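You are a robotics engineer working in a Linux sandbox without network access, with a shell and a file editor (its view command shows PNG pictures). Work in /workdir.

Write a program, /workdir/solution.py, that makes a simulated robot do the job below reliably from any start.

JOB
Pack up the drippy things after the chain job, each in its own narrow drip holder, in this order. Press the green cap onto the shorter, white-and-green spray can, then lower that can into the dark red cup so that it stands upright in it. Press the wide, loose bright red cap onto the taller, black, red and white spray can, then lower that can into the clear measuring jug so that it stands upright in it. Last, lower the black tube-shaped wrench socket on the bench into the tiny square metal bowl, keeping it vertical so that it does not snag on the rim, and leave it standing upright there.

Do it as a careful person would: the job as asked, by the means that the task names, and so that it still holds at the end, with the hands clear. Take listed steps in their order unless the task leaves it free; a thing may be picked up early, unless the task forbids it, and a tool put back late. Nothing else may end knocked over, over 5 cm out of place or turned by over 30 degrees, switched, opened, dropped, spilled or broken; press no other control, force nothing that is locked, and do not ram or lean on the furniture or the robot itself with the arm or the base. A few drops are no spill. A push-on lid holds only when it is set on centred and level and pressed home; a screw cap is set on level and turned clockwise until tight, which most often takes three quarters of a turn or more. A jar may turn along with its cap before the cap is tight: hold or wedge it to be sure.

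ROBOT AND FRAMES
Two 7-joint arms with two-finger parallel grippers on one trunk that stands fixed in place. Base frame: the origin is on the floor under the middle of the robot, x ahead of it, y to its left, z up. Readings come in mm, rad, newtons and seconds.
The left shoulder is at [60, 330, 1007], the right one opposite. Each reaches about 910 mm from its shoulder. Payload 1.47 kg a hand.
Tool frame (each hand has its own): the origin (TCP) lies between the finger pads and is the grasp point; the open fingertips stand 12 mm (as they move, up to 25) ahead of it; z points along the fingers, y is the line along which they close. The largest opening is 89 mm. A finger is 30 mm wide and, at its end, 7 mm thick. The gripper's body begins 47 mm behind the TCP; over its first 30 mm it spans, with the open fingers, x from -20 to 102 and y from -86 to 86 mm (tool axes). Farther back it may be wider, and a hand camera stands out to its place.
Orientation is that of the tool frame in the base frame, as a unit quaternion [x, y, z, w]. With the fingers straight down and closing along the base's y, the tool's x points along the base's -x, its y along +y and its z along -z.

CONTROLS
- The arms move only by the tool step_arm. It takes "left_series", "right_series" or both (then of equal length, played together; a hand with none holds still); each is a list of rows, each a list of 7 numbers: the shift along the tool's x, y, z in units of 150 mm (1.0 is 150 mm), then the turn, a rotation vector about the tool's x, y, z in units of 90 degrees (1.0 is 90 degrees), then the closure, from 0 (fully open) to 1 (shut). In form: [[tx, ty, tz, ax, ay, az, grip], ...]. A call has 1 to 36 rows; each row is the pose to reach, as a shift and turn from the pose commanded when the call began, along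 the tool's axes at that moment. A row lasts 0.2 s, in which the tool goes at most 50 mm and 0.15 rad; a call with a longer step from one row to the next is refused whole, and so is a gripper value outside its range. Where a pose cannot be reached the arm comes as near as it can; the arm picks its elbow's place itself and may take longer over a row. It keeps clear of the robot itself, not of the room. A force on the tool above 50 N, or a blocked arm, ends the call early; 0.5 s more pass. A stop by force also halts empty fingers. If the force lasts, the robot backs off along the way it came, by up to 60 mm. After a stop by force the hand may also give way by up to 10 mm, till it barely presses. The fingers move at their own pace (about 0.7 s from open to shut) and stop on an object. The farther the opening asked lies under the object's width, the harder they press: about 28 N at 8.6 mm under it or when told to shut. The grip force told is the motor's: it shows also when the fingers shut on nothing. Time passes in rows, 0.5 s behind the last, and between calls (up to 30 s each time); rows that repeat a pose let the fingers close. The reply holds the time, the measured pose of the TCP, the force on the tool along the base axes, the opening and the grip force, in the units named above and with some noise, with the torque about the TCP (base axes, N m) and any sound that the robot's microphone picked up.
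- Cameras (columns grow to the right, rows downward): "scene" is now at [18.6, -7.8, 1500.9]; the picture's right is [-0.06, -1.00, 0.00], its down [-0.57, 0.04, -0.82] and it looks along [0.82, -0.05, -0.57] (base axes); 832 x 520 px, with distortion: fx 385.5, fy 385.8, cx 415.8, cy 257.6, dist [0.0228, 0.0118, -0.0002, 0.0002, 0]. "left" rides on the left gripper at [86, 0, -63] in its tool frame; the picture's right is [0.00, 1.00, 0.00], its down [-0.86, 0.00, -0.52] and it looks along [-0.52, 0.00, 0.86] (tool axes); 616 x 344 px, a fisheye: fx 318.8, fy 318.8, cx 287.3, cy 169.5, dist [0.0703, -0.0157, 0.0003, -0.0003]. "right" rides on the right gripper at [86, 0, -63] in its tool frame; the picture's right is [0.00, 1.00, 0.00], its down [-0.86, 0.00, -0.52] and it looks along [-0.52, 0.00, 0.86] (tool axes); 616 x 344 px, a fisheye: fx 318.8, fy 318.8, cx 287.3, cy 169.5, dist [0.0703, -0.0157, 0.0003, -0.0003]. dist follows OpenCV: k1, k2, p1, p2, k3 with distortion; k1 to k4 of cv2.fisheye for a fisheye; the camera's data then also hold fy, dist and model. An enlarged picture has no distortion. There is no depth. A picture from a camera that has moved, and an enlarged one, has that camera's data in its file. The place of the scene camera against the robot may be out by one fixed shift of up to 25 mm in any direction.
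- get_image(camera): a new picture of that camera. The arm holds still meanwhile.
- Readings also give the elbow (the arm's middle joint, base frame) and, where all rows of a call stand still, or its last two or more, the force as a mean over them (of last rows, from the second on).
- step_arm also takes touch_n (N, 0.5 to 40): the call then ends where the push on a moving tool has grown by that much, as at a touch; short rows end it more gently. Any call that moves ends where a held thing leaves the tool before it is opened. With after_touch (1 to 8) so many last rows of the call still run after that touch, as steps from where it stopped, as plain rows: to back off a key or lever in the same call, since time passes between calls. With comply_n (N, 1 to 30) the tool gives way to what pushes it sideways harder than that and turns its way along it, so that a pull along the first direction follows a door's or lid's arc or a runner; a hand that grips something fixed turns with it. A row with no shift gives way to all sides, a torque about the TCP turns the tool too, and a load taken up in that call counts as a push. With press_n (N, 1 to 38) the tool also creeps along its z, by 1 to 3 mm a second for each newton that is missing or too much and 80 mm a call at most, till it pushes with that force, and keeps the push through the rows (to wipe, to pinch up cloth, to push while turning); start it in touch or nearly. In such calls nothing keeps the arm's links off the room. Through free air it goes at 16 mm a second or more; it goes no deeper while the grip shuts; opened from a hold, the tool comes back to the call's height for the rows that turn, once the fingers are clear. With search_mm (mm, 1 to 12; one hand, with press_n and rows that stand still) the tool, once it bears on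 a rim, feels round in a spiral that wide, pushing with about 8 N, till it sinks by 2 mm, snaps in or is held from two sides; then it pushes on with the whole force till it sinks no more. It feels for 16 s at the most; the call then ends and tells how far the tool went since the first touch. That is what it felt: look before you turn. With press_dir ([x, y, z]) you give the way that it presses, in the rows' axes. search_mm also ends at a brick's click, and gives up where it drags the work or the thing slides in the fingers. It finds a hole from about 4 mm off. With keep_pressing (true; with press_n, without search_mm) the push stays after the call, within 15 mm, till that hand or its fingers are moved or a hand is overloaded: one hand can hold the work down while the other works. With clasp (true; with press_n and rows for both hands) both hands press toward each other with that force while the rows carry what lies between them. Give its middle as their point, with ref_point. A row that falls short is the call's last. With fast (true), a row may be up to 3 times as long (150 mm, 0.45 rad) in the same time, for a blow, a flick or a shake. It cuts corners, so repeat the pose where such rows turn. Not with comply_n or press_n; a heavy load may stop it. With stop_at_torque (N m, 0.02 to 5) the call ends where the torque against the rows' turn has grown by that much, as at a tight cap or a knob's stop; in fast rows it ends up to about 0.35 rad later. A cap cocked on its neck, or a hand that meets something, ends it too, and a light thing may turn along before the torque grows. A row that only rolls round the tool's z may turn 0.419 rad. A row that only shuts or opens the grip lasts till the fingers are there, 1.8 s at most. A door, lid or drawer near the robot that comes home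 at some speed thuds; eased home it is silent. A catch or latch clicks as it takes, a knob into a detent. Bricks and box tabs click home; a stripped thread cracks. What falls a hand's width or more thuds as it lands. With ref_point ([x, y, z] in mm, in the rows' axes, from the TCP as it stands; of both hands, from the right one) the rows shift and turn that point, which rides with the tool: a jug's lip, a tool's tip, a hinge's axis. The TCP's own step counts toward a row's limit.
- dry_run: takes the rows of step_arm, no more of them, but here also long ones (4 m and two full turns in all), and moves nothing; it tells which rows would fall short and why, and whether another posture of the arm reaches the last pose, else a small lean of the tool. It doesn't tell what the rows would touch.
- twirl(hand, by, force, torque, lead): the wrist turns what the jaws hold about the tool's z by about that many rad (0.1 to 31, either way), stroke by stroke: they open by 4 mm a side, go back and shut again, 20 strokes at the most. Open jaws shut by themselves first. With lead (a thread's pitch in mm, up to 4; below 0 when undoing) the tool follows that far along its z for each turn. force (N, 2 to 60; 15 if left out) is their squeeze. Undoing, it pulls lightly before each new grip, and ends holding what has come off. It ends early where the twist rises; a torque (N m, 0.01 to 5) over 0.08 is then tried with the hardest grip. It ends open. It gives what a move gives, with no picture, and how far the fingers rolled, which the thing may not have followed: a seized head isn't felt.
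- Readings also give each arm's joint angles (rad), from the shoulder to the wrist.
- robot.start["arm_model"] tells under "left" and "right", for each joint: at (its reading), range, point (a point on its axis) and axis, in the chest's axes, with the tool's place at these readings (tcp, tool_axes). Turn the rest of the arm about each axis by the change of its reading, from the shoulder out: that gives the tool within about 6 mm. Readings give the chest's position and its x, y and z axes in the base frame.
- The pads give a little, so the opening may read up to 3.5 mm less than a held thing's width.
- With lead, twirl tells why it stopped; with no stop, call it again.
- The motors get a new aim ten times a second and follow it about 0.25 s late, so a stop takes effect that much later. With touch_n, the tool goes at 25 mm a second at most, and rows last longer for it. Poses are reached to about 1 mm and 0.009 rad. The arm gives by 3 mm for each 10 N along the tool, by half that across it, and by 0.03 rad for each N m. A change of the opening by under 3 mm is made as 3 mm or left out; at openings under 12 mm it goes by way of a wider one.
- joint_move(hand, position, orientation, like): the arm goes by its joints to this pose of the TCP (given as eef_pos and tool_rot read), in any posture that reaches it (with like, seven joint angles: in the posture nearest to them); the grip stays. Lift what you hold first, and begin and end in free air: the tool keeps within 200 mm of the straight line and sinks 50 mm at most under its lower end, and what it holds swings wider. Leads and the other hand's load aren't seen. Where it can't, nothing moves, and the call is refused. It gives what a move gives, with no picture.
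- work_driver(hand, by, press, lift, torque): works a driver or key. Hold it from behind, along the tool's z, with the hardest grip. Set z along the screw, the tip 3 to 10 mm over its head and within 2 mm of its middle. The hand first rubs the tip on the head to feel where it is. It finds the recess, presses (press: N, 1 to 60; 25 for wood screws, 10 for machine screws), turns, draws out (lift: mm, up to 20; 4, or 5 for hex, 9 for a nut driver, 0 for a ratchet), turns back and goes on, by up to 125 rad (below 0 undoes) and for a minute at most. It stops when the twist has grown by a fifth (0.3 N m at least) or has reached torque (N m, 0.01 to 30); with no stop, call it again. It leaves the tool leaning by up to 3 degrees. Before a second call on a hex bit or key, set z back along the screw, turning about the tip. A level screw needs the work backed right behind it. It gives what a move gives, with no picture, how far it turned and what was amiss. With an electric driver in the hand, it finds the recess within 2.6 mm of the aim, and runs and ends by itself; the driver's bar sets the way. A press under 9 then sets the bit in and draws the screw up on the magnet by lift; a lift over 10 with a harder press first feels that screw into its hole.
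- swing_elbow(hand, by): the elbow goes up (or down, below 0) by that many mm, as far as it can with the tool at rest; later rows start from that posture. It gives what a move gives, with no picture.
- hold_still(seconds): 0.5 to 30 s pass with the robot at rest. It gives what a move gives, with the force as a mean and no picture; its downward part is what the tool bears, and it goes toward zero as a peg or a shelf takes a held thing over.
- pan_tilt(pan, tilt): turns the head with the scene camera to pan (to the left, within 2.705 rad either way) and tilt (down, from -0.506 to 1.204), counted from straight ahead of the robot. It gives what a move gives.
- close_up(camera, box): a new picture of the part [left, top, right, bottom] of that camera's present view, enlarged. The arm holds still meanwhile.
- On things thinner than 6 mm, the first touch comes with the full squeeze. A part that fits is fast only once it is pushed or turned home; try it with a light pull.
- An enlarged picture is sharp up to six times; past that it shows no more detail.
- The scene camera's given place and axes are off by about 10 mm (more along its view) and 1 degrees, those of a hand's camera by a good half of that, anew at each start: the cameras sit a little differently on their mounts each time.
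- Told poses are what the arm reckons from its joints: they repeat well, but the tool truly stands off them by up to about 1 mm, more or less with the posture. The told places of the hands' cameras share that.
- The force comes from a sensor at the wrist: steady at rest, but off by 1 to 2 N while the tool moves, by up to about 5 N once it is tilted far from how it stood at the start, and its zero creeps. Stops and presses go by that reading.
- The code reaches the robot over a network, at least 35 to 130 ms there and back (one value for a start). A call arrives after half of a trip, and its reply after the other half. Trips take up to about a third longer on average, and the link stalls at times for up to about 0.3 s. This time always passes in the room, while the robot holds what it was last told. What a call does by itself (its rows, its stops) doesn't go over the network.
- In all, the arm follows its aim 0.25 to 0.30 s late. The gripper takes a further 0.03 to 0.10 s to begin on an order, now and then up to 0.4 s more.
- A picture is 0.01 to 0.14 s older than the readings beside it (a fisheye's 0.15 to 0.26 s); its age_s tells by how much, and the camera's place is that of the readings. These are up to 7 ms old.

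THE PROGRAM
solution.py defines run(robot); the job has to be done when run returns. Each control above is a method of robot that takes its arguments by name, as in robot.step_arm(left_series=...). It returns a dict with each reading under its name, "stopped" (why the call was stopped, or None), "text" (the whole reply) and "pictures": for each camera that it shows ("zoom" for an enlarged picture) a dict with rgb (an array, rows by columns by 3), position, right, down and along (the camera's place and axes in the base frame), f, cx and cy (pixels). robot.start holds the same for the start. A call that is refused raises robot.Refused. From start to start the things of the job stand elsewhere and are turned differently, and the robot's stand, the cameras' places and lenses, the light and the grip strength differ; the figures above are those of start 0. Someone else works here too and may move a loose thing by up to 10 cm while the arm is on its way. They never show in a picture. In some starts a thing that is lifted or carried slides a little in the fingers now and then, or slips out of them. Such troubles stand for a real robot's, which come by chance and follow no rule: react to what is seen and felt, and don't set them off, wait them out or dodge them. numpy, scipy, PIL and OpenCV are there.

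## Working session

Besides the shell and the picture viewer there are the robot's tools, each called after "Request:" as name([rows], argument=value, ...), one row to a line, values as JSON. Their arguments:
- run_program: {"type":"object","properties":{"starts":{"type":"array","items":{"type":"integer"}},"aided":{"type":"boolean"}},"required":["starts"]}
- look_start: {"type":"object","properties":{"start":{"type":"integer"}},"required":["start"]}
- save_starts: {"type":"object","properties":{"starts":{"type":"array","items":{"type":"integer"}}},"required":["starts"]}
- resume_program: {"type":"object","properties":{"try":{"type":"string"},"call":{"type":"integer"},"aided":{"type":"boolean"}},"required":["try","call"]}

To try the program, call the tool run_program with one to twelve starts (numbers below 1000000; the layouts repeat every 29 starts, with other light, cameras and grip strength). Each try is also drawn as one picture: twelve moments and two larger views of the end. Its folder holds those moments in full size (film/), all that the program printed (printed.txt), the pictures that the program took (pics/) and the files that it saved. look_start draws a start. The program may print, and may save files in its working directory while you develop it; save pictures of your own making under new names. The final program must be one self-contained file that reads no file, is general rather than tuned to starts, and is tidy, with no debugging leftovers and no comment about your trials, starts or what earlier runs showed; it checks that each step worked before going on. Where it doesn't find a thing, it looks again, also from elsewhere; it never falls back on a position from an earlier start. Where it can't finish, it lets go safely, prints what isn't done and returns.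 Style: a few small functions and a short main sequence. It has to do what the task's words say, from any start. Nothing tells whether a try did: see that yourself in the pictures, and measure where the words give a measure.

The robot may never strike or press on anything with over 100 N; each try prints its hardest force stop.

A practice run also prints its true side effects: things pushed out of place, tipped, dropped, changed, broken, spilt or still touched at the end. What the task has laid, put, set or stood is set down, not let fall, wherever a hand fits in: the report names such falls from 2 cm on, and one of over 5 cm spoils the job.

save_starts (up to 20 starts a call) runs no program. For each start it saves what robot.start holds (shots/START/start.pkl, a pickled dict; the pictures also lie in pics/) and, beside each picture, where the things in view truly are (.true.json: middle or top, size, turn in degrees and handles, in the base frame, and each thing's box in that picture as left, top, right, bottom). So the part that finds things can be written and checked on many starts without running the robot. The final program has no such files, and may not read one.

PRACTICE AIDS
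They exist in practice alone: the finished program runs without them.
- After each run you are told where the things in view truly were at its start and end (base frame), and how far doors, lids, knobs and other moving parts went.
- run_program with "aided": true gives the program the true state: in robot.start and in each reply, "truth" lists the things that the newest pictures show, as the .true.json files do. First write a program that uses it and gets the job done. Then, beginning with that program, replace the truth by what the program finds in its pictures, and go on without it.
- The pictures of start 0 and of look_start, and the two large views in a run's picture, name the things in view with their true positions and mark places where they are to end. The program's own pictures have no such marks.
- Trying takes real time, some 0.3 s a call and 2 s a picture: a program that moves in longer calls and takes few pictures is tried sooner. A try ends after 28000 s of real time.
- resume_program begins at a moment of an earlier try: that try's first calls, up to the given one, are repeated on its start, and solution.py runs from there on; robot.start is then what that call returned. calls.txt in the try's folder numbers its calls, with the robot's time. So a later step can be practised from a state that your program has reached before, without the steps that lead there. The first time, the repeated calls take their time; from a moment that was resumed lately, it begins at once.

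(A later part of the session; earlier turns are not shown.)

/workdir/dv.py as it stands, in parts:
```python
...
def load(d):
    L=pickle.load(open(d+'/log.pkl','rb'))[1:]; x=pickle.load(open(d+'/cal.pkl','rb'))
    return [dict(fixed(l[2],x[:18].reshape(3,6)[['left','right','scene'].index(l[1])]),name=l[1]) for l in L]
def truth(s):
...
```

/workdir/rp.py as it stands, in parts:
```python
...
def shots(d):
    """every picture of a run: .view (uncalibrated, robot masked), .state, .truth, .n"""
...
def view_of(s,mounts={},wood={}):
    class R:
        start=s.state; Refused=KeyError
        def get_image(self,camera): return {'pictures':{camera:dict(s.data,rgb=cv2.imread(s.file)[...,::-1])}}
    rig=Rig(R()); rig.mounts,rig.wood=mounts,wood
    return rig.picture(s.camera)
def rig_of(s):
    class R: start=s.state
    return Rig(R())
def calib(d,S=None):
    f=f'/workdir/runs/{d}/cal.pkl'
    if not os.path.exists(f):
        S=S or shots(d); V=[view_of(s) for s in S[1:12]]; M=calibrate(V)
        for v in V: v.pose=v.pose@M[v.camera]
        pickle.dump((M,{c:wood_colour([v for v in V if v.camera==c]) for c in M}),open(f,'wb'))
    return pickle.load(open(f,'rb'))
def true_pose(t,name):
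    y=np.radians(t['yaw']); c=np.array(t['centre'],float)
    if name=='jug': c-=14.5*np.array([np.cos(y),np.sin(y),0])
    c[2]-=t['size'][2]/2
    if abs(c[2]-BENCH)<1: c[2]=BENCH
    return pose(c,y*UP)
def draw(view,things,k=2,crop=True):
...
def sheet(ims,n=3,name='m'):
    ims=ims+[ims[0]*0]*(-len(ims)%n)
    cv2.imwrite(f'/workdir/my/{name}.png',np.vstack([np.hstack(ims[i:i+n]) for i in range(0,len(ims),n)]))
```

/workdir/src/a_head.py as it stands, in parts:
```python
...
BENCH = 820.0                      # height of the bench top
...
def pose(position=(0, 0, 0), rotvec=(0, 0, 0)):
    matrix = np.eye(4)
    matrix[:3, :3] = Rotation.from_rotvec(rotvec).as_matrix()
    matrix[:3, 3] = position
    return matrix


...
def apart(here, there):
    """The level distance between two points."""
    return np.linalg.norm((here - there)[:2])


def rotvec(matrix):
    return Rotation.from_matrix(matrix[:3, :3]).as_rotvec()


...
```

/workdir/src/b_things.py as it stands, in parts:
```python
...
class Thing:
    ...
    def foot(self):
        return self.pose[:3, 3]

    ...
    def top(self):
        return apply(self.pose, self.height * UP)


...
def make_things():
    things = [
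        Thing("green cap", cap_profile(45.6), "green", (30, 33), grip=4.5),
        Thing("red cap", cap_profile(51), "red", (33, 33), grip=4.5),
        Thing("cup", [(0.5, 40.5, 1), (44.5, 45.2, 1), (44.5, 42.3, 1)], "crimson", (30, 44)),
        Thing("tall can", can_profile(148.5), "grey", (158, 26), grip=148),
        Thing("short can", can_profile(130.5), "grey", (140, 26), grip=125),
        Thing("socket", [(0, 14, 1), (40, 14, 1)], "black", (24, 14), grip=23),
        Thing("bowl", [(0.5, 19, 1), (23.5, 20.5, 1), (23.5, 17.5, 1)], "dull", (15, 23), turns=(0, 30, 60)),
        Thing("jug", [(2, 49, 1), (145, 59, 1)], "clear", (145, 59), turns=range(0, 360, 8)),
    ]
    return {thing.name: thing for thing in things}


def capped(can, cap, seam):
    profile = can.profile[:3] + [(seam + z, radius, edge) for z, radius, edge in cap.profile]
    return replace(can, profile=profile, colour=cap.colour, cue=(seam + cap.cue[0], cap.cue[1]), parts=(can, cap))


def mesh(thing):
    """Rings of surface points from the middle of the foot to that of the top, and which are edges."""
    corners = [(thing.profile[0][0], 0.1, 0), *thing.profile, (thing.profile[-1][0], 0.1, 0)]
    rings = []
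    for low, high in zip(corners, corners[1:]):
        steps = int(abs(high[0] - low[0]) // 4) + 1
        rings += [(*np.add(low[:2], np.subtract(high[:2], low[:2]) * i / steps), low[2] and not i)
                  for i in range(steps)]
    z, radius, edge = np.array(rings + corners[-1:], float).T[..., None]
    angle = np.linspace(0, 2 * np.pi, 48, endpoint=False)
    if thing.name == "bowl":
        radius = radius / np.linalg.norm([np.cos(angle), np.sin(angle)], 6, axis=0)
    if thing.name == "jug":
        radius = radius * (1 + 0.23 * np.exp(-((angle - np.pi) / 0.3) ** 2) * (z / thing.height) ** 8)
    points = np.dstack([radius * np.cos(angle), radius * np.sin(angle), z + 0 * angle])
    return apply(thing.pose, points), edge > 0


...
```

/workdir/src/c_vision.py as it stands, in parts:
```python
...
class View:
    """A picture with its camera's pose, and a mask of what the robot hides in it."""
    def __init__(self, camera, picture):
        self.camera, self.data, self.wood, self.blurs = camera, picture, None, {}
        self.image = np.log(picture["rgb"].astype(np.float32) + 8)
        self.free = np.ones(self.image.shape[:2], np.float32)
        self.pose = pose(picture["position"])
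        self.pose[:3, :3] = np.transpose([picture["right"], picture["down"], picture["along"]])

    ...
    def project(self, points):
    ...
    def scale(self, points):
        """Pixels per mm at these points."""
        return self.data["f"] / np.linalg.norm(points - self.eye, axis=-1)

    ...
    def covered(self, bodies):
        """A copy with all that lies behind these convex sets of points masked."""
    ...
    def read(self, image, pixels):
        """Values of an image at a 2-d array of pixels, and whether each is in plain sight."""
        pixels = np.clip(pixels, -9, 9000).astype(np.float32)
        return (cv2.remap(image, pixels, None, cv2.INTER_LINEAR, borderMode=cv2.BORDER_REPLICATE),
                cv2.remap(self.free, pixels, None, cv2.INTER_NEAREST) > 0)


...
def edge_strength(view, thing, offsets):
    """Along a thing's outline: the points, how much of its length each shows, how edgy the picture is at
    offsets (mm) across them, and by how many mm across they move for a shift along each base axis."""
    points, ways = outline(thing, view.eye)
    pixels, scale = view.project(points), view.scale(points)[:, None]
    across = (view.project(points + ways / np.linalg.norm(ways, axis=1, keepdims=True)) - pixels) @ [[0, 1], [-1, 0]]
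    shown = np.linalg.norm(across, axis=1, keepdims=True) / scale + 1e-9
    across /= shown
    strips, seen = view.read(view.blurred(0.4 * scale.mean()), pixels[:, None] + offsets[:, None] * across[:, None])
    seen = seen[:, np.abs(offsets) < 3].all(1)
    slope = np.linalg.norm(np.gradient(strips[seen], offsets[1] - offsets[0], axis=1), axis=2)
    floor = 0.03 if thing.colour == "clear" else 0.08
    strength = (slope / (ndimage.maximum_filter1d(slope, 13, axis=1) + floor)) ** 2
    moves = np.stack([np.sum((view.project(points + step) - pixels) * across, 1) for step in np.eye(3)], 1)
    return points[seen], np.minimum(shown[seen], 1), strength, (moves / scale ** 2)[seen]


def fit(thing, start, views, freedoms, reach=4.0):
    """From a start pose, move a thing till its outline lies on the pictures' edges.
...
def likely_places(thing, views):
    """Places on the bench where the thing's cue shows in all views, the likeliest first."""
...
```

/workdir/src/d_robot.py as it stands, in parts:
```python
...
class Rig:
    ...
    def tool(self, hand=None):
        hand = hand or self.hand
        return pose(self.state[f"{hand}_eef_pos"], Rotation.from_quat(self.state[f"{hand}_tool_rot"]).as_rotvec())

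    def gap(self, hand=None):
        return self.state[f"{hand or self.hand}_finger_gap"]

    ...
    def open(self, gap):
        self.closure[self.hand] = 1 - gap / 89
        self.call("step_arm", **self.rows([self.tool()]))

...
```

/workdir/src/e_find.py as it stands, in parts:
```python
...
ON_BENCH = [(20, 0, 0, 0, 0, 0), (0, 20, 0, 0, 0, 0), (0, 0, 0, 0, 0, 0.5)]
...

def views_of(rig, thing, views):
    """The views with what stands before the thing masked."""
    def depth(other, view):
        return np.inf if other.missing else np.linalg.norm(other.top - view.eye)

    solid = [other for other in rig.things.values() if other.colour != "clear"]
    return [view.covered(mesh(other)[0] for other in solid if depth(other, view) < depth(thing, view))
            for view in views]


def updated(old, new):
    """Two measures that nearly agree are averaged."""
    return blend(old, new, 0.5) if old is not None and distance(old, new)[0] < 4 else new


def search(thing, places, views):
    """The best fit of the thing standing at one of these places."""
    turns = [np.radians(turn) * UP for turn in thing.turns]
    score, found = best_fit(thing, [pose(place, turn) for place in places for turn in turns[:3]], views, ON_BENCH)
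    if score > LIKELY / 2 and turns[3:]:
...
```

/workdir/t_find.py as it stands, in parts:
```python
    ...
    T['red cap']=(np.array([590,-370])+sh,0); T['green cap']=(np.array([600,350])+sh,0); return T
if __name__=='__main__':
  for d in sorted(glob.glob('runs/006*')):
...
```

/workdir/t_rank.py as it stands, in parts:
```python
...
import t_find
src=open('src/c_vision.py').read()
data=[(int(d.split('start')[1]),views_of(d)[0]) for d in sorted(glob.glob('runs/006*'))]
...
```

```bash
cd /workdir && grep -n "socket\|bowl" runs/015_start13/log.txt | cut -c1-170 | head -30; cat > t5.py <<'E'
from rp import *
def crops(d,name,ns,est=None,k=3):
    S=shots(d); M,W=calib(d,S); out=[]
    for s in S:
        if s.n in ns:
            v=view_of(s,M,W); th=make_things()[name]; t=s.truth[name]; th.pose=true_pose(t,name)
            px=v.project(th.middle); h=38*v.scale(th.middle)
            A=np.array([[200/h,0,200-px[0]*200/h],[0,200/h,200-px[1]*200/h]])
            im=cv2.warpAffine(np.ascontiguousarray(v.data['rgb'][...,::-1]),A,(400,400),flags=cv2.INTER_CUBIC)
            im=(255*(im/255.)**0.6).astype(np.uint8)
            cv2.putText(im,f"{d[4:]} {s.n} {s.camera} {v.scale(th.middle):.1f}",(5,15),0,.5,(0,255,255)); out.append(im)
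    return out
if __name__=='__main__':
    sheet(crops('015_start13','socket',[210,211,214,215,222,223,227,228,231,232,329,330]),4)
E
python3 t5.py
```

```text
6:[33] find socket  [791.2, 22.5, 820.0] [0.28, 0.07, 0.05, 0.04] err [0.2, -0.5, 0.0] truetilt 0
7:[33] find bowl  [522.8, 154.3, 820.0] [0.21, 0.21, 0.13, 0.04] err [-0.2, -0.7, 0.0] truetilt 0
28:[73] find socket  [791.0, 22.5, 820.0] [0.37] err [-0.0, -0.5, 0.0] truetilt 0
29:[73] find bowl  [522.7, 154.3, 820.0] [0.22] err [-0.3, -0.7, 0.0] truetilt 0
45:[112] find socket  [790.9, 22.4, 820.0] [0.36] err [-0.1, -0.6, 0.0] truetilt 0
46:[112] find bowl  [522.6, 154.3, 820.0] [0.22] err [-0.4, -0.7, 0.0] truetilt 0
73:[167] find socket  [790.9, 22.4, 820.0] [0.37] err [-0.1, -0.6, 0.0] truetilt 0
74:[167] find bowl  [522.6, 154.3, 820.0] [0.23] err [-0.4, -0.7, 0.0] truetilt 0
89:[205] find socket  [790.9, 22.4, 820.0] [0.34] err [-0.1, -0.6, 0.0] truetilt 0
90:[205] find bowl  [522.5, 154.3, 820.0] [0.22] err [-0.5, -0.7, 0.0] truetilt 0
92:[206] plan socket left lean 45.0 yaw 11.7
93:[211] find socket  [790.7, 22.1, 820.0] [0.2] err [-0.3, -0.9, 0.0] truetilt 0
94:[215] find socket  [785.0, 22.2, 820.0] [0.12, 0.11, 0.1] err [-6.0, -0.8, 0.0] truetilt 0
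95:[223] hold socket [0.01, 0.05, 0.05, 0.04] grip [-3.9, -1.6, 51.7] tilt 0.0 err [-5.9, -0.8, 0.2] truetilt 0
96:[228] hold socket [0.13, 0.15, 0.15, 0.14] grip [-4.6, -1.6, 55.9] tilt 0.3 err [-5.6, 1.8, -3.8] truetilt 0
97:[228] find bowl  [522.1, 153.8, 820.0] [0.16] err [-0.9, -1.2, 0.0] truetilt 0
98:[232] hold socket [0.12, 0.13, 0.13, 0.12] grip [-4.8, -1.5, 57.3] tilt 0.5 err [-5.5, 1.2, -5.3] truetilt 0
99:[232] find bowl  [522.2, 153.0, 820.0] [0.15] err [-0.8, -2.0, 0.0] truetilt 0
101:[235] TROUBLE the socket has not come down on its seat
105:[238] find bowl  [522.5, 153.6, 820.0] [0.18] err [-0.5, -1.4, 0.0] truetilt 0
107:[243] hold socket [0.1, 0.11, 0.11, 0.11] grip [-4.8, -1.5, 57.3] tilt 0.2 err [-6.0, 2.0, -5.3] truetilt 2
108:[243] find bowl  [522.1, 153.6, 820.0] [0.16] err [-0.9, -1.4, 0.0] truetilt 0
109:[247] hold socket [0.09, 0.11, 0.1, 0.09] grip [-4.8, -1.5, 57.3] tilt 0.2 err [-5.4, 1.4, -4.9] truetilt 2
110:[247] find bowl  [521.9, 153.6, 820.0] [0.17] err [-1.1, -1.4, 0.0] truetilt 0
112:[250] TROUBLE the socket has not come down on its seat
116:[253] find bowl  [522.3, 153.9, 820.0] [0.19] err [-0.7, -1.1, 0.0] truetilt 0
118:[258] hold socket [0.1, 0.13, 0.1, 0.1] grip [-5.2, -1.7, 57.5] tilt 1.8 err [-5.9, 1.8, -4.9] truetilt 2
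119:[258] find bowl  [522.7, 153.0, 820.0] [0.16] err [-0.3, -2.0, 0.0] truetilt 0
120:[262] hold socket [0.11, 0.12, 0.11, 0.11] grip [-5.2, -1.7, 57.5] tilt 0.3 err [-5.9, 1.6, -5.1] truetilt 4
121:[262] find bowl  [522.3, 153.3, 820.0] [0.19] err [-0.7, -1.7, 0.0] truetilt 0
```

View /workdir/my/m.png

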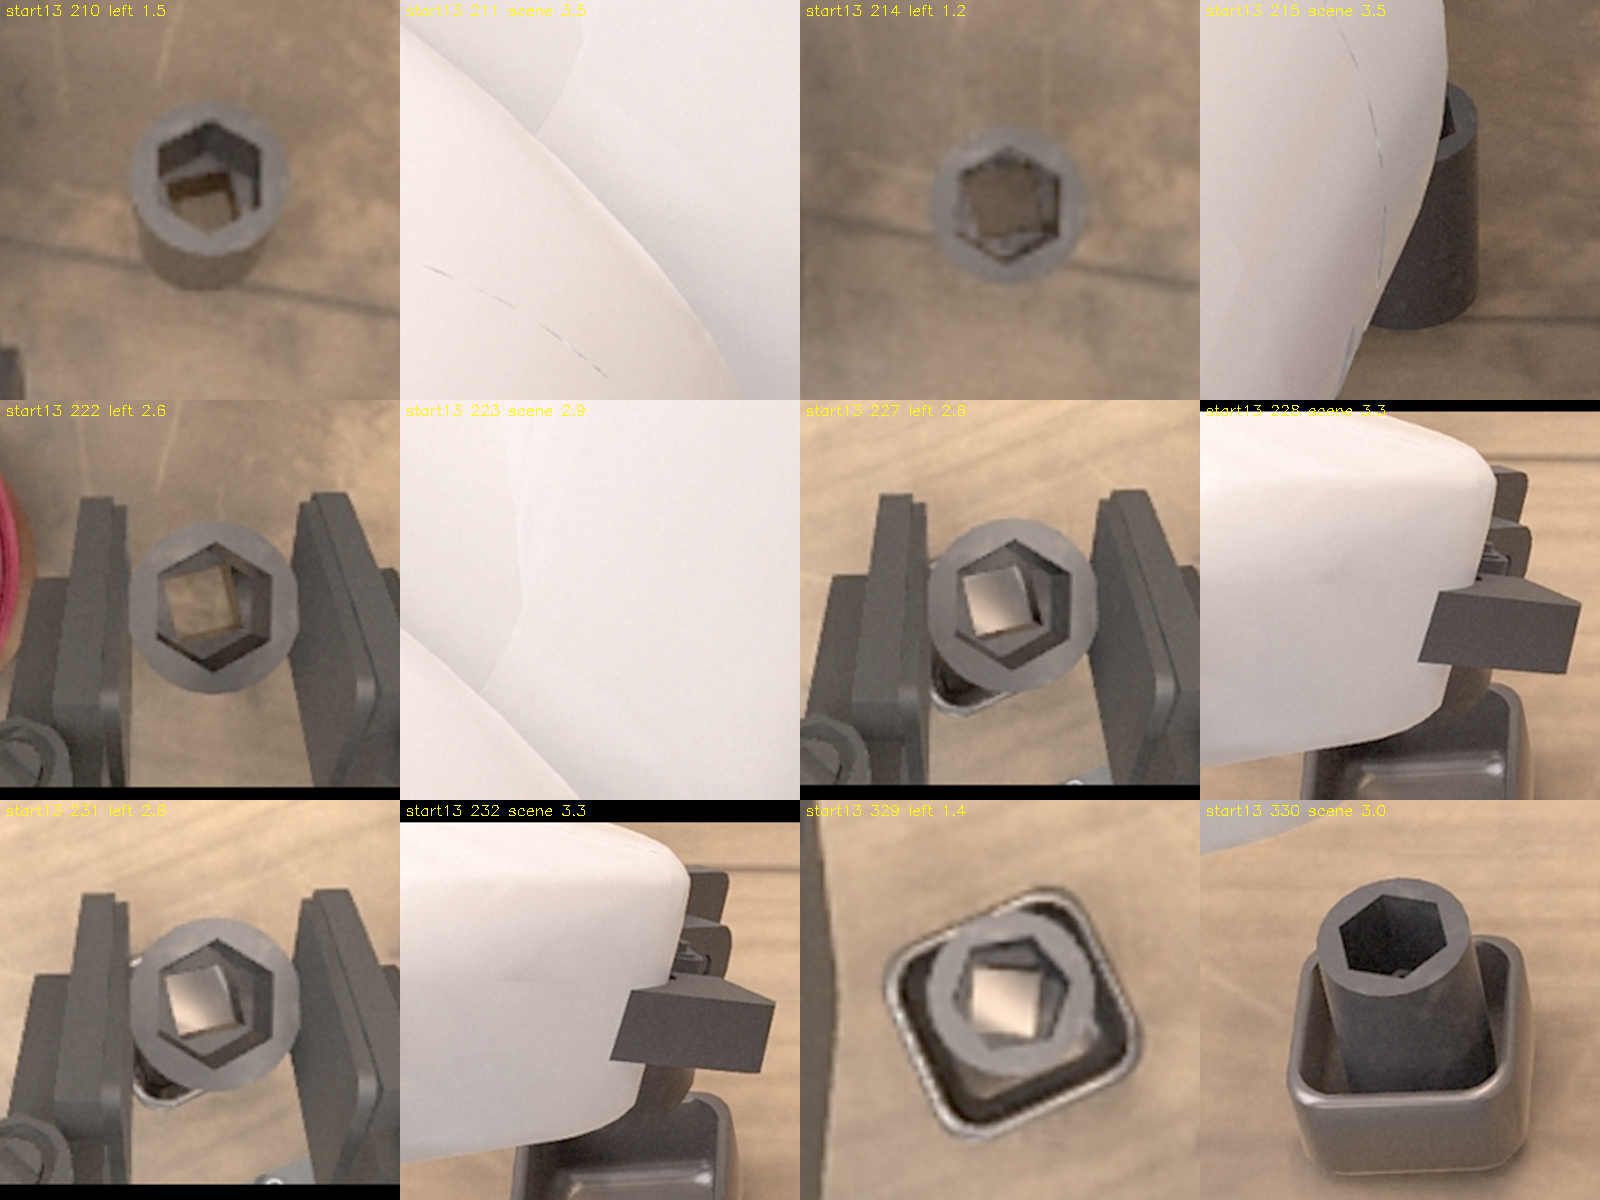

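```bash
cd /workdir && cat t2.py; cat > t6.py <<'E'
from t5 import *
ims=[]
for d,ns in (('015_start18',[268,269,272]),('015_start15',[243,244,236,237]),('015_start9',[33]),):
    S=shots(d); M,W=calib(d,S)
    for s in S:
        if s.n in ns or s.n+1 in ns or (d[-1]=='9' and s.n<=33):
            v=view_of(s,M,W); th=make_things()['bowl']; th.pose=true_pose(s.truth['bowl'],'bowl')
            px=v.project(th.middle)
            if 20<px[0]<v.free.shape[1]-20 and 20<px[1]<v.free.shape[0]-20 and v.free[int(px[1]),int(px[0])]:
                v.data['rgb']=(255*(v.data['rgb']/255.)**0.6).astype(np.uint8)
                im=draw(v,[th],k=4); cv2.putText(im,f"{d[4:]} {s.n} {s.camera}",(5,15),0,.5,(0,0,255)); ims.append(im)
sheet(ims[:12],4)
E
python3 t6.py
```

```text
from rp import *
import functools
name=sys.argv[1]
G=[]
for d in ['009_start1','009_start2','009_start4','009_start5','009_start6']:
    S=shots(d); M,W=calib(d,S); t0=S[11].truth[name]
    groups=[S[1:12]]+[S[i:i+2] for i in range(12,len(S),2)]
    for g in groups:
        t=g[-1].truth[name]
        if np.linalg.norm(np.subtract(t['centre'],t0['centre']))>0.5: continue
        th=make_things()[name]; th.pose=true_pose(t,name)
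        if len(g)==2 and np.linalg.norm(rig_of(g[0]).tool(g[0].camera)[:2,3]-th.foot[:2])>130: continue
        V=[]
        for s in g:
            v=view_of(s,M,W); px=v.project(mesh(th)[0]).reshape(-1,2)
            x0,y0=np.maximum(px.min(0)-45,0).astype(int); x1,y1=np.maximum(px.max(0)+45,0).astype(int)
            v.image=v.image[y0:y1,x0:x1].copy(); v.free=v.free[y0:y1,x0:x1].copy(); v.data=dict(v.data,cx=v.data['cx']-x0,cy=v.data['cy']-y0,rgb=None)
            if v.free.size>2000 and v.free.mean()>0.2: V.append(v)
        G.append((V,th.pose))
def ev(profile,show=False):
    sc=[];E=[]
    for V,p in G:
        th=make_things()[name]; th.profile=profile; th.pose=p.copy(); s=fit(th,V,ON_BENCH,2)
        if s: sc.append(s); E.append((th.foot-p[:3,3])[:2])
    if show: print('score',np.round(np.mean(sc),3),'n',len(sc),'mean err',np.mean(E,0),'sd',np.std(E,0),'max',np.abs(E).max(0))
    return np.mean(sc)
P=[list(r) for r in make_things()[name].profile]
if 'cap' in name:
    h=P[-1][0]; P=[[0,33,1],[h-4,31.6,0],[h-1.2,30.5,0],[h,27.5,0]]
ev(make_things()[name].profile,True); best=ev(P)
for step in (0.8,0.4,0.2):
    for i in range(len(P)):
        for j in (0,1):
            for sg in (1,-1):
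                while True:
                    Q=[r[:] for r in P]; Q[i][j]=round(Q[i][j]+sg*step,2); s=ev(Q)
                    if s>best+3e-4: best,P=s,Q
                    else: break
print(name,P); ev(P,True)
```

View /workdir/my/m.png

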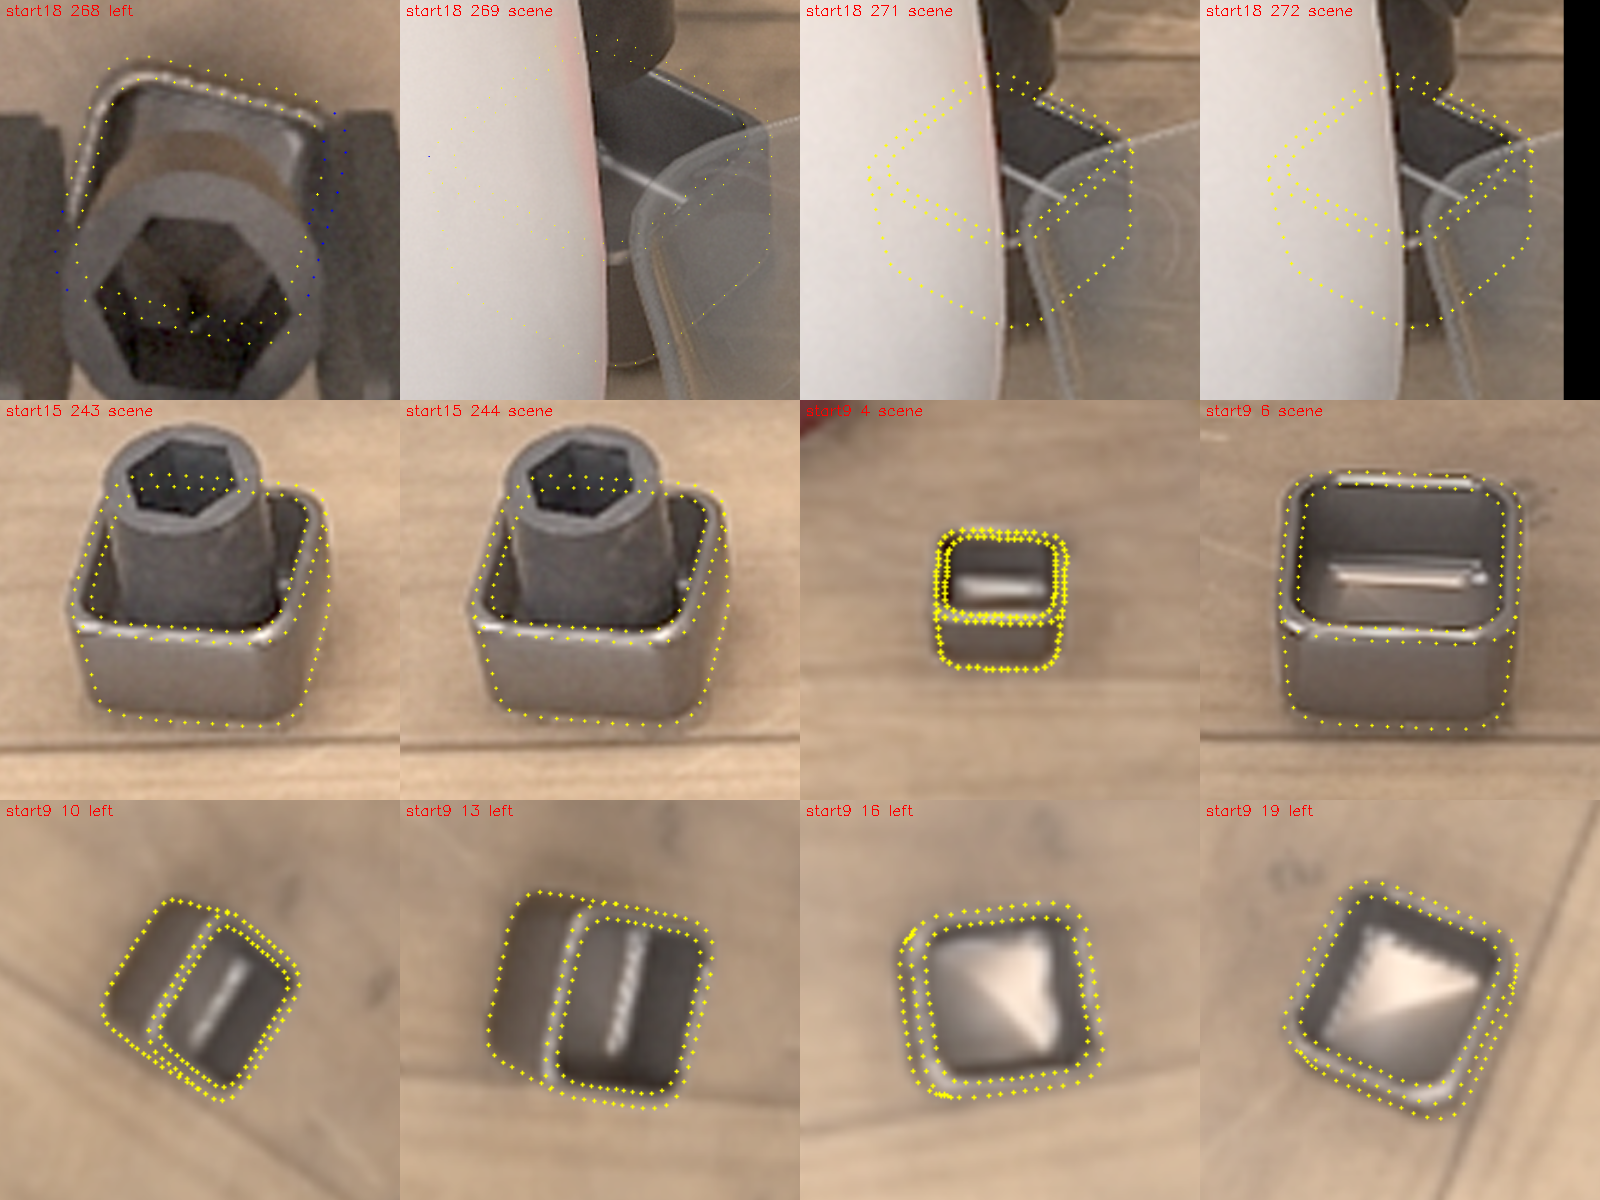

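```bash
cd /workdir && python3 - <<'E'
s=open('src/b_things.py').read()
s=s.replace('''        Thing("socket", [(0, 14, 1), (40, 14, 1)], "black", (24, 14), grip=23),''','''        Thing("socket", [(0, 14, 1), (40, 14, 1), (40, 9.2, 1)], "black", (24, 14), grip=23, turns=(0, 20, 40)),''')
s=s.replace('''        radius = radius / np.linalg.norm([np.cos(angle), np.sin(angle)], 6, axis=0)
''','''        radius = radius / np.linalg.norm([np.cos(angle), np.sin(angle)], SQ[0], axis=0)
    if thing.name == "socket":
        radius = radius / np.cos((angle % (np.pi / 3) - np.pi / 6) * (radius < 12))
''')
s=s.replace("def mesh(thing):","SQ=[6]\ndef mesh(thing):")
open('src/b_things.py','w').write(s)
E
cat > ds.py <<'E'
"""cropped view groups for small things"""
from rp import *
def world(s):
    T=make_things()
    for n,th in T.items():
        t=s.truth.get(n)
        if t and t['tilt']<8: th.pose=true_pose(t,n); th.missing=False
    for c,k,seam in (('green cap','short can',130),('red cap','tall can',147.5)):
        if T[k].pose is not None and T[k].pose is not None and (T[c].pose is None or T[c].foot[2]>BENCH+100) and s.n>40:
            T[k]=capped(T[k],T.pop(c),seam)
    return T
def groups(S):
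    G=[];i=1
    while i<len(S):
        if S[i].camera!='scene' : G.append(('look',S[i:i+2])); i+=2
        elif i+4<len(S) and S[i+3].camera!='scene' and S[i+4].camera!='scene': G.append(('survey',S[i:i+11])); i+=11
        else: G.append(('scene',S[i:i+3])); i+=3
    return G
def crop(v,th,pad=25):
    px=v.project(mesh(th)[0]).reshape(-1,2); pad=pad*v.scale(th.middle)+5
    x0,y0=np.maximum(px.min(0)-pad,0).astype(int); x1,y1=np.maximum(px.max(0)+pad,0).astype(int)
    v=copy.copy(v); v.blurs={}; v.image=v.image[y0:y1,x0:x1].copy(); v.free=v.free[y0:y1,x0:x1].copy(); v.data=dict(v.data,cx=v.data['cx']-x0,cy=v.data['cy']-y0,rgb=v.data['rgb'][y0:y1,x0:x1].copy())
    return v if min(v.free.shape)>10 and v.free.mean()>0.1 else None
if __name__=='__main__':
    out=[]
    for d in sorted(os.path.basename(p) for p in glob.glob('runs/01[15]_*')):
        S=shots(d); M,W=calib(d,S); seen=set()
        for kind,g in groups(S):
            T=world(g[-1]); V=None
            for name in('socket','bowl'):
                th=T[name]
                if th.pose is None: continue
                state='held' if T['socket'].foot[2]>BENCH+8 else 'in' if apart(T['socket'].foot,T['bowl'].foot)<10 else 'free'
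                if kind=='look' and apart(rig_of(g[0]).tool(g[0].camera)[:3,3],th.foot)>150: continue
                if kind=='look' and state=='free' and (name=='bowl' or rig_of(g[0]).gap(g[0].camera)>50): continue
                key=(name,kind,state)
                if kind!='look' and key in seen or sum(o['d']==d and o['name']==name and o['kind']==kind for o in out)>6: continue
                seen.add(key); V=V or [view_of(s,M,W) for s in g]
                C=[c for c in (crop(v,th) for v in V) if c]
                out.append(dict(d=d,n=g[-1].n,name=name,kind=kind,state=state,views=[vars(c) for c in C],poses={n:(t.pose,bool(t.parts)) for n,t in T.items()},tool=rig_of(g[0]).tool(g[0].camera) if kind=='look' else None))
        print(d,len(out),flush=True)
    pickle.dump(out,open('small.pkl','wb'))
E
time python3 ds.py | tail -1; ls -la small.pkl
```

```text
015_start9 263
-rw-r--r-- 1 agent agent 441957329 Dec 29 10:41 small.pkl
real	1m52.281s
user	1m53.362s
sys	0m11.832s
```

```bash
cd /workdir && cat > t7.py <<'E'
from rp import *
D=pickle.load(open('small.pkl','rb'))
def mk(o):
    v=View.__new__(View); v.__dict__.update(o); return v
def scene(e,name=None,profile=None):
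    T=make_things()
    for c,k,seam in (('green cap','short can',130),('red cap','tall can',147.5)):
        if c not in e['poses']: T[k]=capped(T[k],T.pop(c),seam)
    for n,t in T.items(): t.pose=e['poses'][n][0]; t.missing=t.pose is None
    if profile: T[name].profile=profile
    class R: things=T
    return R
if __name__=='__main__':
    import collections
    for e in D:
        th=scene(e).things[e['name']]; keep=[]
        for o in e['views']:
            v=mk(o); px=v.project(th.middle)
            if -10<px[0]<v.free.shape[1]+10 and -10<px[1]<v.free.shape[0]+10 and (th.middle-v.eye)@v.pose[:3,2]>20: keep.append(o)
        e['views']=keep
    D=[e for e in D if e['views']]
    pickle.dump(D,open('small.pkl','wb')); print(collections.Counter((e['name'],e['kind'],e['state']) for e in D))
E
python3 t7.py; ls -la small.pkl
cat > t8.py <<'E'
from t7 import *
# hex phase against the true yaw
for e in [e for e in D if e['name']=='socket' and e['state']=='free' and e['kind']!='look'][:14]:
    R=scene(e); th=R.things['socket']; V=views_of(R,th,[mk(o) for o in e['views']])
    s,p=search(th,[th.foot],V); print(e['d'],e['kind'],round(s,2),(p-th.pose)[:2,3],round(np.degrees(rotvec(p)[2]-rotvec(th.pose)[2])%60))
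E
python3 t8.py
```

```text
Counter({('socket', 'look', 'held'): 49, ('bowl', 'look', 'held'): 44, ('socket', 'look', 'free'): 32, ('socket', 'survey', 'free'): 18, ('bowl', 'survey', 'free'): 18, ('socket', 'scene', 'free'): 18, ('bowl', 'scene', 'free'): 18, ('bowl', 'look', 'in'): 15, ('socket', 'scene', 'in'): 15, ('bowl', 'scene', 'in'): 15, ('socket', 'look', 'in'): 13, ('socket', 'scene', 'held'): 3, ('bowl', 'scene', 'held'): 3, ('socket', 'survey', 'in'): 1, ('bowl', 'survey', 'in'): 1})
-rw-r--r-- 1 agent agent 440215337 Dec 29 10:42 small.pkl
011_start3 survey 0.25 [ 0.46 -0.13] 58
011_start3 scene 0.42 [ 0.36 -0.12] 60
011_start4 survey 0.28 [-0.52  0.23] 59
011_start4 scene 0.43 [-0.8   0.32] 59
011_start5 survey 0.27 [ 0.72 -1.04] 1
011_start5 scene 0.42 [ 0.79 -1.01] 1
011_start6 survey 0.25 [-0.36 -0.96] 60
011_start6 scene 0.43 [-0.38 -0.9 ] 59
011_start7 survey 0.32 [-0.16  0.26] 60
011_start7 scene 0.42 [-0.12  0.19] 60
011_start8 survey 0.31 [-0.23  1.09] 6
011_start8 scene 0.45 [-0.38  1.02] 0
015_start10 survey 0.27 [0.43 0.16] 3
015_start10 scene 0.4 [0.42 0.08] 59
```

```bash
cd /workdir && python3 - <<'E'
s=open('src/c_vision.py').read()
s=s.replace('''        self.camera, self.data, self.wood, self.blurs = camera, picture, None, {}
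''','''        self.camera, self.data, self.wood, self.blurs = camera, picture, None, {}
        self.hidden_below = 0.0
''')
s=s.replace("seen = seen[:, np.abs(offsets) < 3].all(1)","seen = seen[:, np.abs(offsets) < 3].all(1) & (points[:, 2] > view.hidden_below)")
open('src/c_vision.py','w').write(s)
s=open('src/e_find.py').read()
a=s.index("def views_of"); b=s.index("def updated")
s=s[:a]+'''def views_of(rig, thing, views):
    """The views with what stands before or around the thing masked."""
    def depth(other, view):
        return np.inf if other.missing else np.linalg.norm(other.top - view.eye)

    def rim_round(inner):
        return max([0] + [other.top[2] for other in solid if not (other.grip or inner.missing)
                          and other is not inner and apart(other.foot, inner.foot) < other.radius])

    solid = [other for other in rig.things.values() if other.colour != "clear" and not other.missing]
    bodies = {other: mesh(other)[0][mesh(other)[0][..., 2] > rim_round(other)] for other in solid}
    views = [view.covered(bodies[other] for other in solid if depth(other, view) < depth(thing, view))
             for view in views]
    for view in views:
        view.hidden_below = rim_round(thing)
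    return views


'''+s[b:]
open('src/e_find.py','w').write(s)
E
cat > t8.py <<'E'
from t7 import *
import rp
name=sys.argv[1]
E=[e for e in D if e['name']==name and (e['state']!='held' or name=='bowl')]
G=[]
for e in E:
    R=scene(e); th=R.things[name]; G.append((e,views_of(R,th,[mk(o) for o in e['views']]),th.pose))
def ev(P,show=False):
    rp.SQ[0]=P[-1][0]; sc=[];Er=[]
    for e,V,p in G:
        th=make_things()[name]; th.profile=P[:-1]; s,q=fit(th,p,V,ON_BENCH,2)
        if s: sc.append(s); Er.append((q-p)[:2,3])
    if show:
        print('score',np.round(np.mean(sc),3),'n',len(sc),'mean err',np.mean(Er,0),'sd',np.std(Er,0),'max',np.abs(Er).max(0), 'low',np.sort(sc)[:8],flush=True)
    return np.mean(sc)
P=[list(r) for r in make_things()[name].profile]+[[6,0]]
ev(P,True)
if len(sys.argv)>2: P=eval(sys.argv[2])
best=ev(P,True)
for step in (0.8,0.3):
    for i in range(len(P)):
        for j in (0,1):
            if i==len(P)-1 and (j or name!='bowl'): continue
            for sg in (1,-1):
                while True:
                    Q=[r[:] for r in P]; Q[i][j]=round(Q[i][j]+sg*step*(1.5 if i==len(P)-1 else 1),2); s=ev(Q)
                    if s>best+5e-4: best,P=s,Q
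                    else: break
print(name,P); ev(P,True)
E
(time python3 t8.py socket) > s.txt 2>&1 &
time python3 t8.py bowl "[[0.3,16.5,0],[2,18.3,0],[5,19.2,0],[22.5,20,1],[23.5,17.2,1],[7,0]]"; wait; cat s.txt
```

```text
score 0.182 n 113 mean err [-0.44 -0.05] sd [0.76 1.08] max [2.79 4.76] low [0.04 0.06 0.09 0.12 0.12 0.14 0.14 0.14]
score 0.177 n 113 mean err [-0.66 -0.14] sd [1.13 1.33] max [5.08 5.07] low [0.05 0.06 0.07 0.11 0.11 0.11 0.11 0.12]
bowl [[-6.1, 16.5, 0], [1.2, 19.1, 0], [5.3, 19.2, 0], [23.3, 19.7, 1], [23.5, 17.5, 1], [8.2, 0]]
score 0.201 n 113 mean err [-0.25 -0.2 ] sd [0.88 1.17] max [2.35 4.98] low [0.04 0.07 0.1  0.15 0.16 0.16 0.16 0.16]
score 0.34 n 97 mean err [-0.17 -0.04] sd [0.58 0.78] max [1.33 1.64] low [0.23 0.24 0.24 0.24 0.24 0.24 0.25 0.25]
score 0.34 n 97 mean err [-0.17 -0.04] sd [0.58 0.78] max [1.33 1.64] low [0.23 0.24 0.24 0.24 0.24 0.24 0.25 0.25]
socket [[0, 13.7, 1], [39.7, 14, 1], [39.7, 8.9, 1], [6, 0]]
score 0.356 n 97 mean err [-0.06 -0.02] sd [0.58 0.79] max [1.36 1.56] low [0.24 0.25 0.25 0.26 0.27 0.27 0.27 0.28]

real	1m21.154s
user	1m19.078s
sys	0m1.319s
real	2m38.873s
user	3m55.101s
sys	0m3.180s
```

```bash
cd /workdir && python3 - <<'E'
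s=open('src/b_things.py').read()
s=s.replace("[(0, 14, 1), (40, 14, 1), (40, 9.2, 1)]","[(0, 13.8, 1), (39.8, 14, 1), (39.8, 8.9, 1)]")
s=s.replace("[(0.5, 19, 1), (23.5, 20.5, 1), (23.5, 17.5, 1)]","[(1, 19, 1), (23.3, 19.7, 1), (23.5, 17.5, 1)]")
s=s.replace("SQ=[6]\n","").replace("SQ[0]","8")
open('src/b_things.py','w').write(s)
E
cat > t9.py <<'E'
from ds import *
import rp
out=[]
runs=sorted(os.path.basename(p) for p in glob.glob('runs/01[15]_*'))[int(sys.argv[1])::2]
for d in runs:
    S=shots(d); M,W=calib(d,S); ns=0
    for kind,g in groups(S):
        if any(t['tilt']>8 for t in g[-1].truth.values()): break
        T=world(g[-1]); V=[view_of(s,M,W) for s in g]
        class R: things=T
        for name,th in T.items():
            if th.pose is None: continue
            held=th.foot[2]>BENCH+8
            if held: continue
            if kind=='look':
                c=g[1].data; v=V[1]; px=v.project(th.middle); w=v.free.shape[1]
                if apart(rig_of(g[0]).tool(g[0].camera)[:3,3],th.foot)>200 or abs(px[0]-w/2)>w*0.2: continue
            vs=views_of(R,th,V); n=sum(edge_strength(v,th,np.arange(-14,14.1,.25,np.float32))[1].sum() for v in vs)
            s,p=fit(th,th.pose,vs,ON_BENCH)
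            pl=[q for q in likely_places(th,vs) if 20<apart(q,th.foot)<(1e9 if kind=='survey' else 130)]
            f=search(th,pl[:8],vs) if pl else (0,None)
            if f[1] is not None and apart(f[1][:3,3],th.foot)<5: f=(0,None)
            inside=any(o is not th and o.pose is not None and apart(o.foot,th.foot)<20 for o in T.values())
            out.append((d,g[-1].n,kind,name+('+' if th.parts else ''),inside,n,s,(p-th.pose)[:2,3],f[0]))
pickle.dump(out,open(f'sc{sys.argv[1]}.pkl','wb'))
E
export OMP_NUM_THREADS=1 OPENBLAS_NUM_THREADS=1; python3 t9.py 0 & time python3 t9.py 1; wait
cat > t10.py <<'E'
import pickle,numpy as np,collections
np.set_printoptions(precision=2,suppress=True,linewidth=200)
O=pickle.load(open('sc0.pkl','rb'))+pickle.load(open('sc1.pkl','rb'))
G=collections.defaultdict(list)
for o in O:
    if o[6] is not None: G[(o[3],o[4],o[2])].append(o)
for k in sorted(G):
    g=sorted(G[k],key=lambda o:o[6]); e=np.array([np.hypot(*o[7]) for o in g])
    print(k,len(g),'low',[(round(o[6],2),int(o[5])) for o in g[:3]],'med %.2f n %d'%(np.median([o[6] for o in g]),np.median([o[5] for o in g])),'err',np.sort(e)[-2:],'false',np.sort([o[8] for o in g])[-2:])
E
python3 t10.py
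```

```text
('bowl', False, 'look') 45 low [(0.12, 41), (0.13, 134), (0.15, 235)] med 0.20 n 144 err [2.57 2.69] false [0.16 0.17]
('bowl', False, 'scene') 67 low [(0.18, 104), (0.18, 108), (0.18, 104)] med 0.22 n 228 err [1.97 2.  ] false [0.1 0.1]
('bowl', False, 'survey') 20 low [(0.18, 810), (0.18, 1020), (0.18, 953)] med 0.21 n 895 err [1.66 1.74] false [0.09 0.11]
('bowl', True, 'look') 46 low [(0.08, 136), (0.09, 90), (0.13, 127)] med 0.18 n 141 err [2.49 2.63] false [0.13 0.21]
('bowl', True, 'scene') 32 low [(0.05, 186), (0.19, 132), (0.19, 137)] med 0.23 n 167 err [1.76 6.35] false [0.21 0.21]
('bowl', True, 'survey') 1 low [(0.18, 646)] med 0.18 n 646 err [0.86] false [0.06]
('cup', False, 'look') 17 low [(0.16, 203), (0.19, 194), (0.19, 190)] med 0.22 n 180 err [1.88 2.9 ] false [0.02 0.05]
('cup', False, 'scene') 19 low [(0.18, 156), (0.2, 118), (0.23, 192)] med 0.26 n 192 err [1.54 1.87] false [0.03 0.05]
('cup', False, 'survey') 19 low [(0.21, 698), (0.21, 788), (0.22, 854)] med 0.23 n 786 err [1.52 1.89] false [0 0]
('cup', True, 'look') 46 low [(0.11, 91), (0.13, 144), (0.15, 88)] med 0.19 n 91 err [2.25 3.73] false [0.06 0.08]
('cup', True, 'scene') 82 low [(0.0, 139), (0.15, 35), (0.15, 122)] med 0.25 n 142 err [ 1.92 11.28] false [0.09 0.09]
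('cup', True, 'survey') 2 low [(0.15, 648), (0.16, 796)] med 0.16 n 722 err [1.38 1.65] false [0.02 0.02]
('green cap', False, 'look') 38 low [(0.22, 104), (0.26, 95), (0.28, 99)] med 0.32 n 98 err [1.52 1.61] false [0.   0.02]
('green cap', False, 'scene') 1 low [(0.29, 33)] med 0.29 n 33 err [1.15] false [0]
('green cap', False, 'survey') 19 low [(0.2, 243), (0.22, 222), (0.23, 297)] med 0.26 n 291 err [1.78 1.81] false [0.02 0.03]
('jug', False, 'look') 27 low [(0.1, 188), (0.13, 140), (0.14, 137)] med 0.19 n 253 err [2.07 2.38] false [0.13 0.15]
('jug', False, 'scene') 54 low [(0.15, 417), (0.15, 378), (0.15, 417)] med 0.19 n 360 err [2.63 2.68] false [0.1  0.13]
('jug', False, 'survey') 19 low [(0.15, 1368), (0.16, 1327), (0.16, 1368)] med 0.18 n 1383 err [2.11 2.16] false [0.04 0.04]
('jug', True, 'look') 32 low [(0.1, 264), (0.14, 243), (0.14, 58)] med 0.18 n 240 err [2.49 2.78] false [0.07 0.07]
('jug', True, 'scene') 48 low [(0.02, 108), (0.12, 356), (0.12, 356)] med 0.19 n 239 err [3.08 7.43] false [0.11 0.13]
('jug', True, 'survey') 2 low [(0.12, 1082), (0.15, 1042)] med 0.13 n 1062 err [0.57 1.18] false [0.03 0.04]
('red cap', False, 'look') 36 low [(0.29, 71), (0.3, 119), (0.3, 104)] med 0.34 n 99 err [2.29 2.39] false [0.04 0.05]
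('red cap', False, 'scene') 37 low [(0.33, 30), (0.35, 30), (0.36, 66)] med 0.42 n 74 err [2.53 2.56] false [0.06 0.06]
('red cap', False, 'survey') 19 low [(0.21, 316), (0.23, 303), (0.25, 301)] med 0.28 n 313 err [1.65 2.58] false [0.04 0.04]
('short can', False, 'look') 15 low [(0.06, 257), (0.06, 256), (0.07, 265)] med 0.25 n 164 err [3.95 4.49] false [0.06 0.09]
('short can', False, 'scene') 1 low [(0.21, 340)] med 0.21 n 340 err [1.16] false [0.02]
('short can', False, 'survey') 19 low [(0.18, 1450), (0.18, 1069), (0.18, 1631)] med 0.19 n 1631 err [1.53 1.69] false [0.15 0.16]
('short can+', False, 'look') 78 low [(0.09, 226), (0.09, 205), (0.09, 205)] med 0.23 n 225 err [2.46 2.56] false [0.08 0.09]
('short can+', False, 'scene') 18 low [(0.23, 336), (0.25, 348), (0.25, 344)] med 0.28 n 331 err [2.17 2.29] false [0.09 0.09]
('short can+', True, 'look') 23 low [(0.26, 181), (0.27, 33), (0.27, 26)] med 0.30 n 156 err [1.88 2.56] false [0.12 0.14]
('short can+', True, 'scene') 82 low [(0.25, 42), (0.25, 156), (0.27, 111)] med 0.33 n 157 err [2.1  2.13] false [0.28 0.28]
('short can+', True, 'survey') 2 low [(0.3, 550), (0.32, 624)] med 0.31 n 587 err [1.23 1.48] false [0.   0.03]
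('socket', False, 'look') 62 low [(0.12, 52), (0.14, 223), (0.16, 208)] med 0.33 n 204 err [1.46 5.15] false [0.14 0.18]
('socket', False, 'scene') 69 low [(0.42, 115), (0.42, 115), (0.42, 115)] med 0.45 n 236 err [1.56 1.57] false [0.11 0.12]
('socket', False, 'survey') 20 low [(0.28, 1026), (0.28, 654), (0.28, 1064)] med 0.31 n 876 err [1.34 1.42] false [0.08 0.1 ]
('socket', True, 'look') 16 low [(0.09, 185), (0.12, 118), (0.26, 184)] med 0.28 n 181 err [5.45 6.42] false [0.08 0.13]
('socket', True, 'scene') 24 low [(0.36, 93), (0.36, 89), (0.37, 178)] med 0.39 n 180 err [1.65 1.72] false [0.1  0.11]
('socket', True, 'survey') 1 low [(0.27, 763)] med 0.27 n 763 err [0.87] false [0.05]
('tall can', False, 'look') 5 low [(0.14, 334), (0.15, 316), (0.3, 46)] med 0.30 n 58 err [4.3 6. ] false [0.02 0.05]
('tall can', False, 'scene') 37 low [(0.18, 486), (0.18, 566), (0.19, 486)] med 0.22 n 486 err [2.43 2.47] false [0.1  0.11]
('tall can', False, 'survey') 19 low [(0.17, 1400), (0.18, 1587), (0.18, 1244)] med 0.20 n 1587 err [1.69 1.71] false [0.05 0.05]
('tall can+', False, 'look') 75 low [(0.11, 207), (0.11, 232), (0.11, 230)] med 0.25 n 248 err [2.18 2.37] false [0.16 0.18]
('tall can+', False, 'scene') 17 low [(0.26, 302), (0.27, 353), (0.27, 212)] med 0.33 n 302 err [1.37 1.6 ] false [0.24 0.25]
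('tall can+', True, 'look') 17 low [(0.15, 55), (0.23, 216), (0.24, 206)] med 0.27 n 217 err [5.93 7.05] false [0.08 0.13]
('tall can+', True, 'scene') 48 low [(0.2, 67), (0.24, 171), (0.24, 171)] med 0.29 n 346 err [1.72 1.73] false [0.28 0.28]
('tall can+', True, 'survey') 2 low [(0.17, 1296), (0.22, 980)] med 0.20 n 1138 err [1.07 1.28] false [0.02 0.02]
real	5m49.645s
user	11m9.931s
sys	0m18.690s
```

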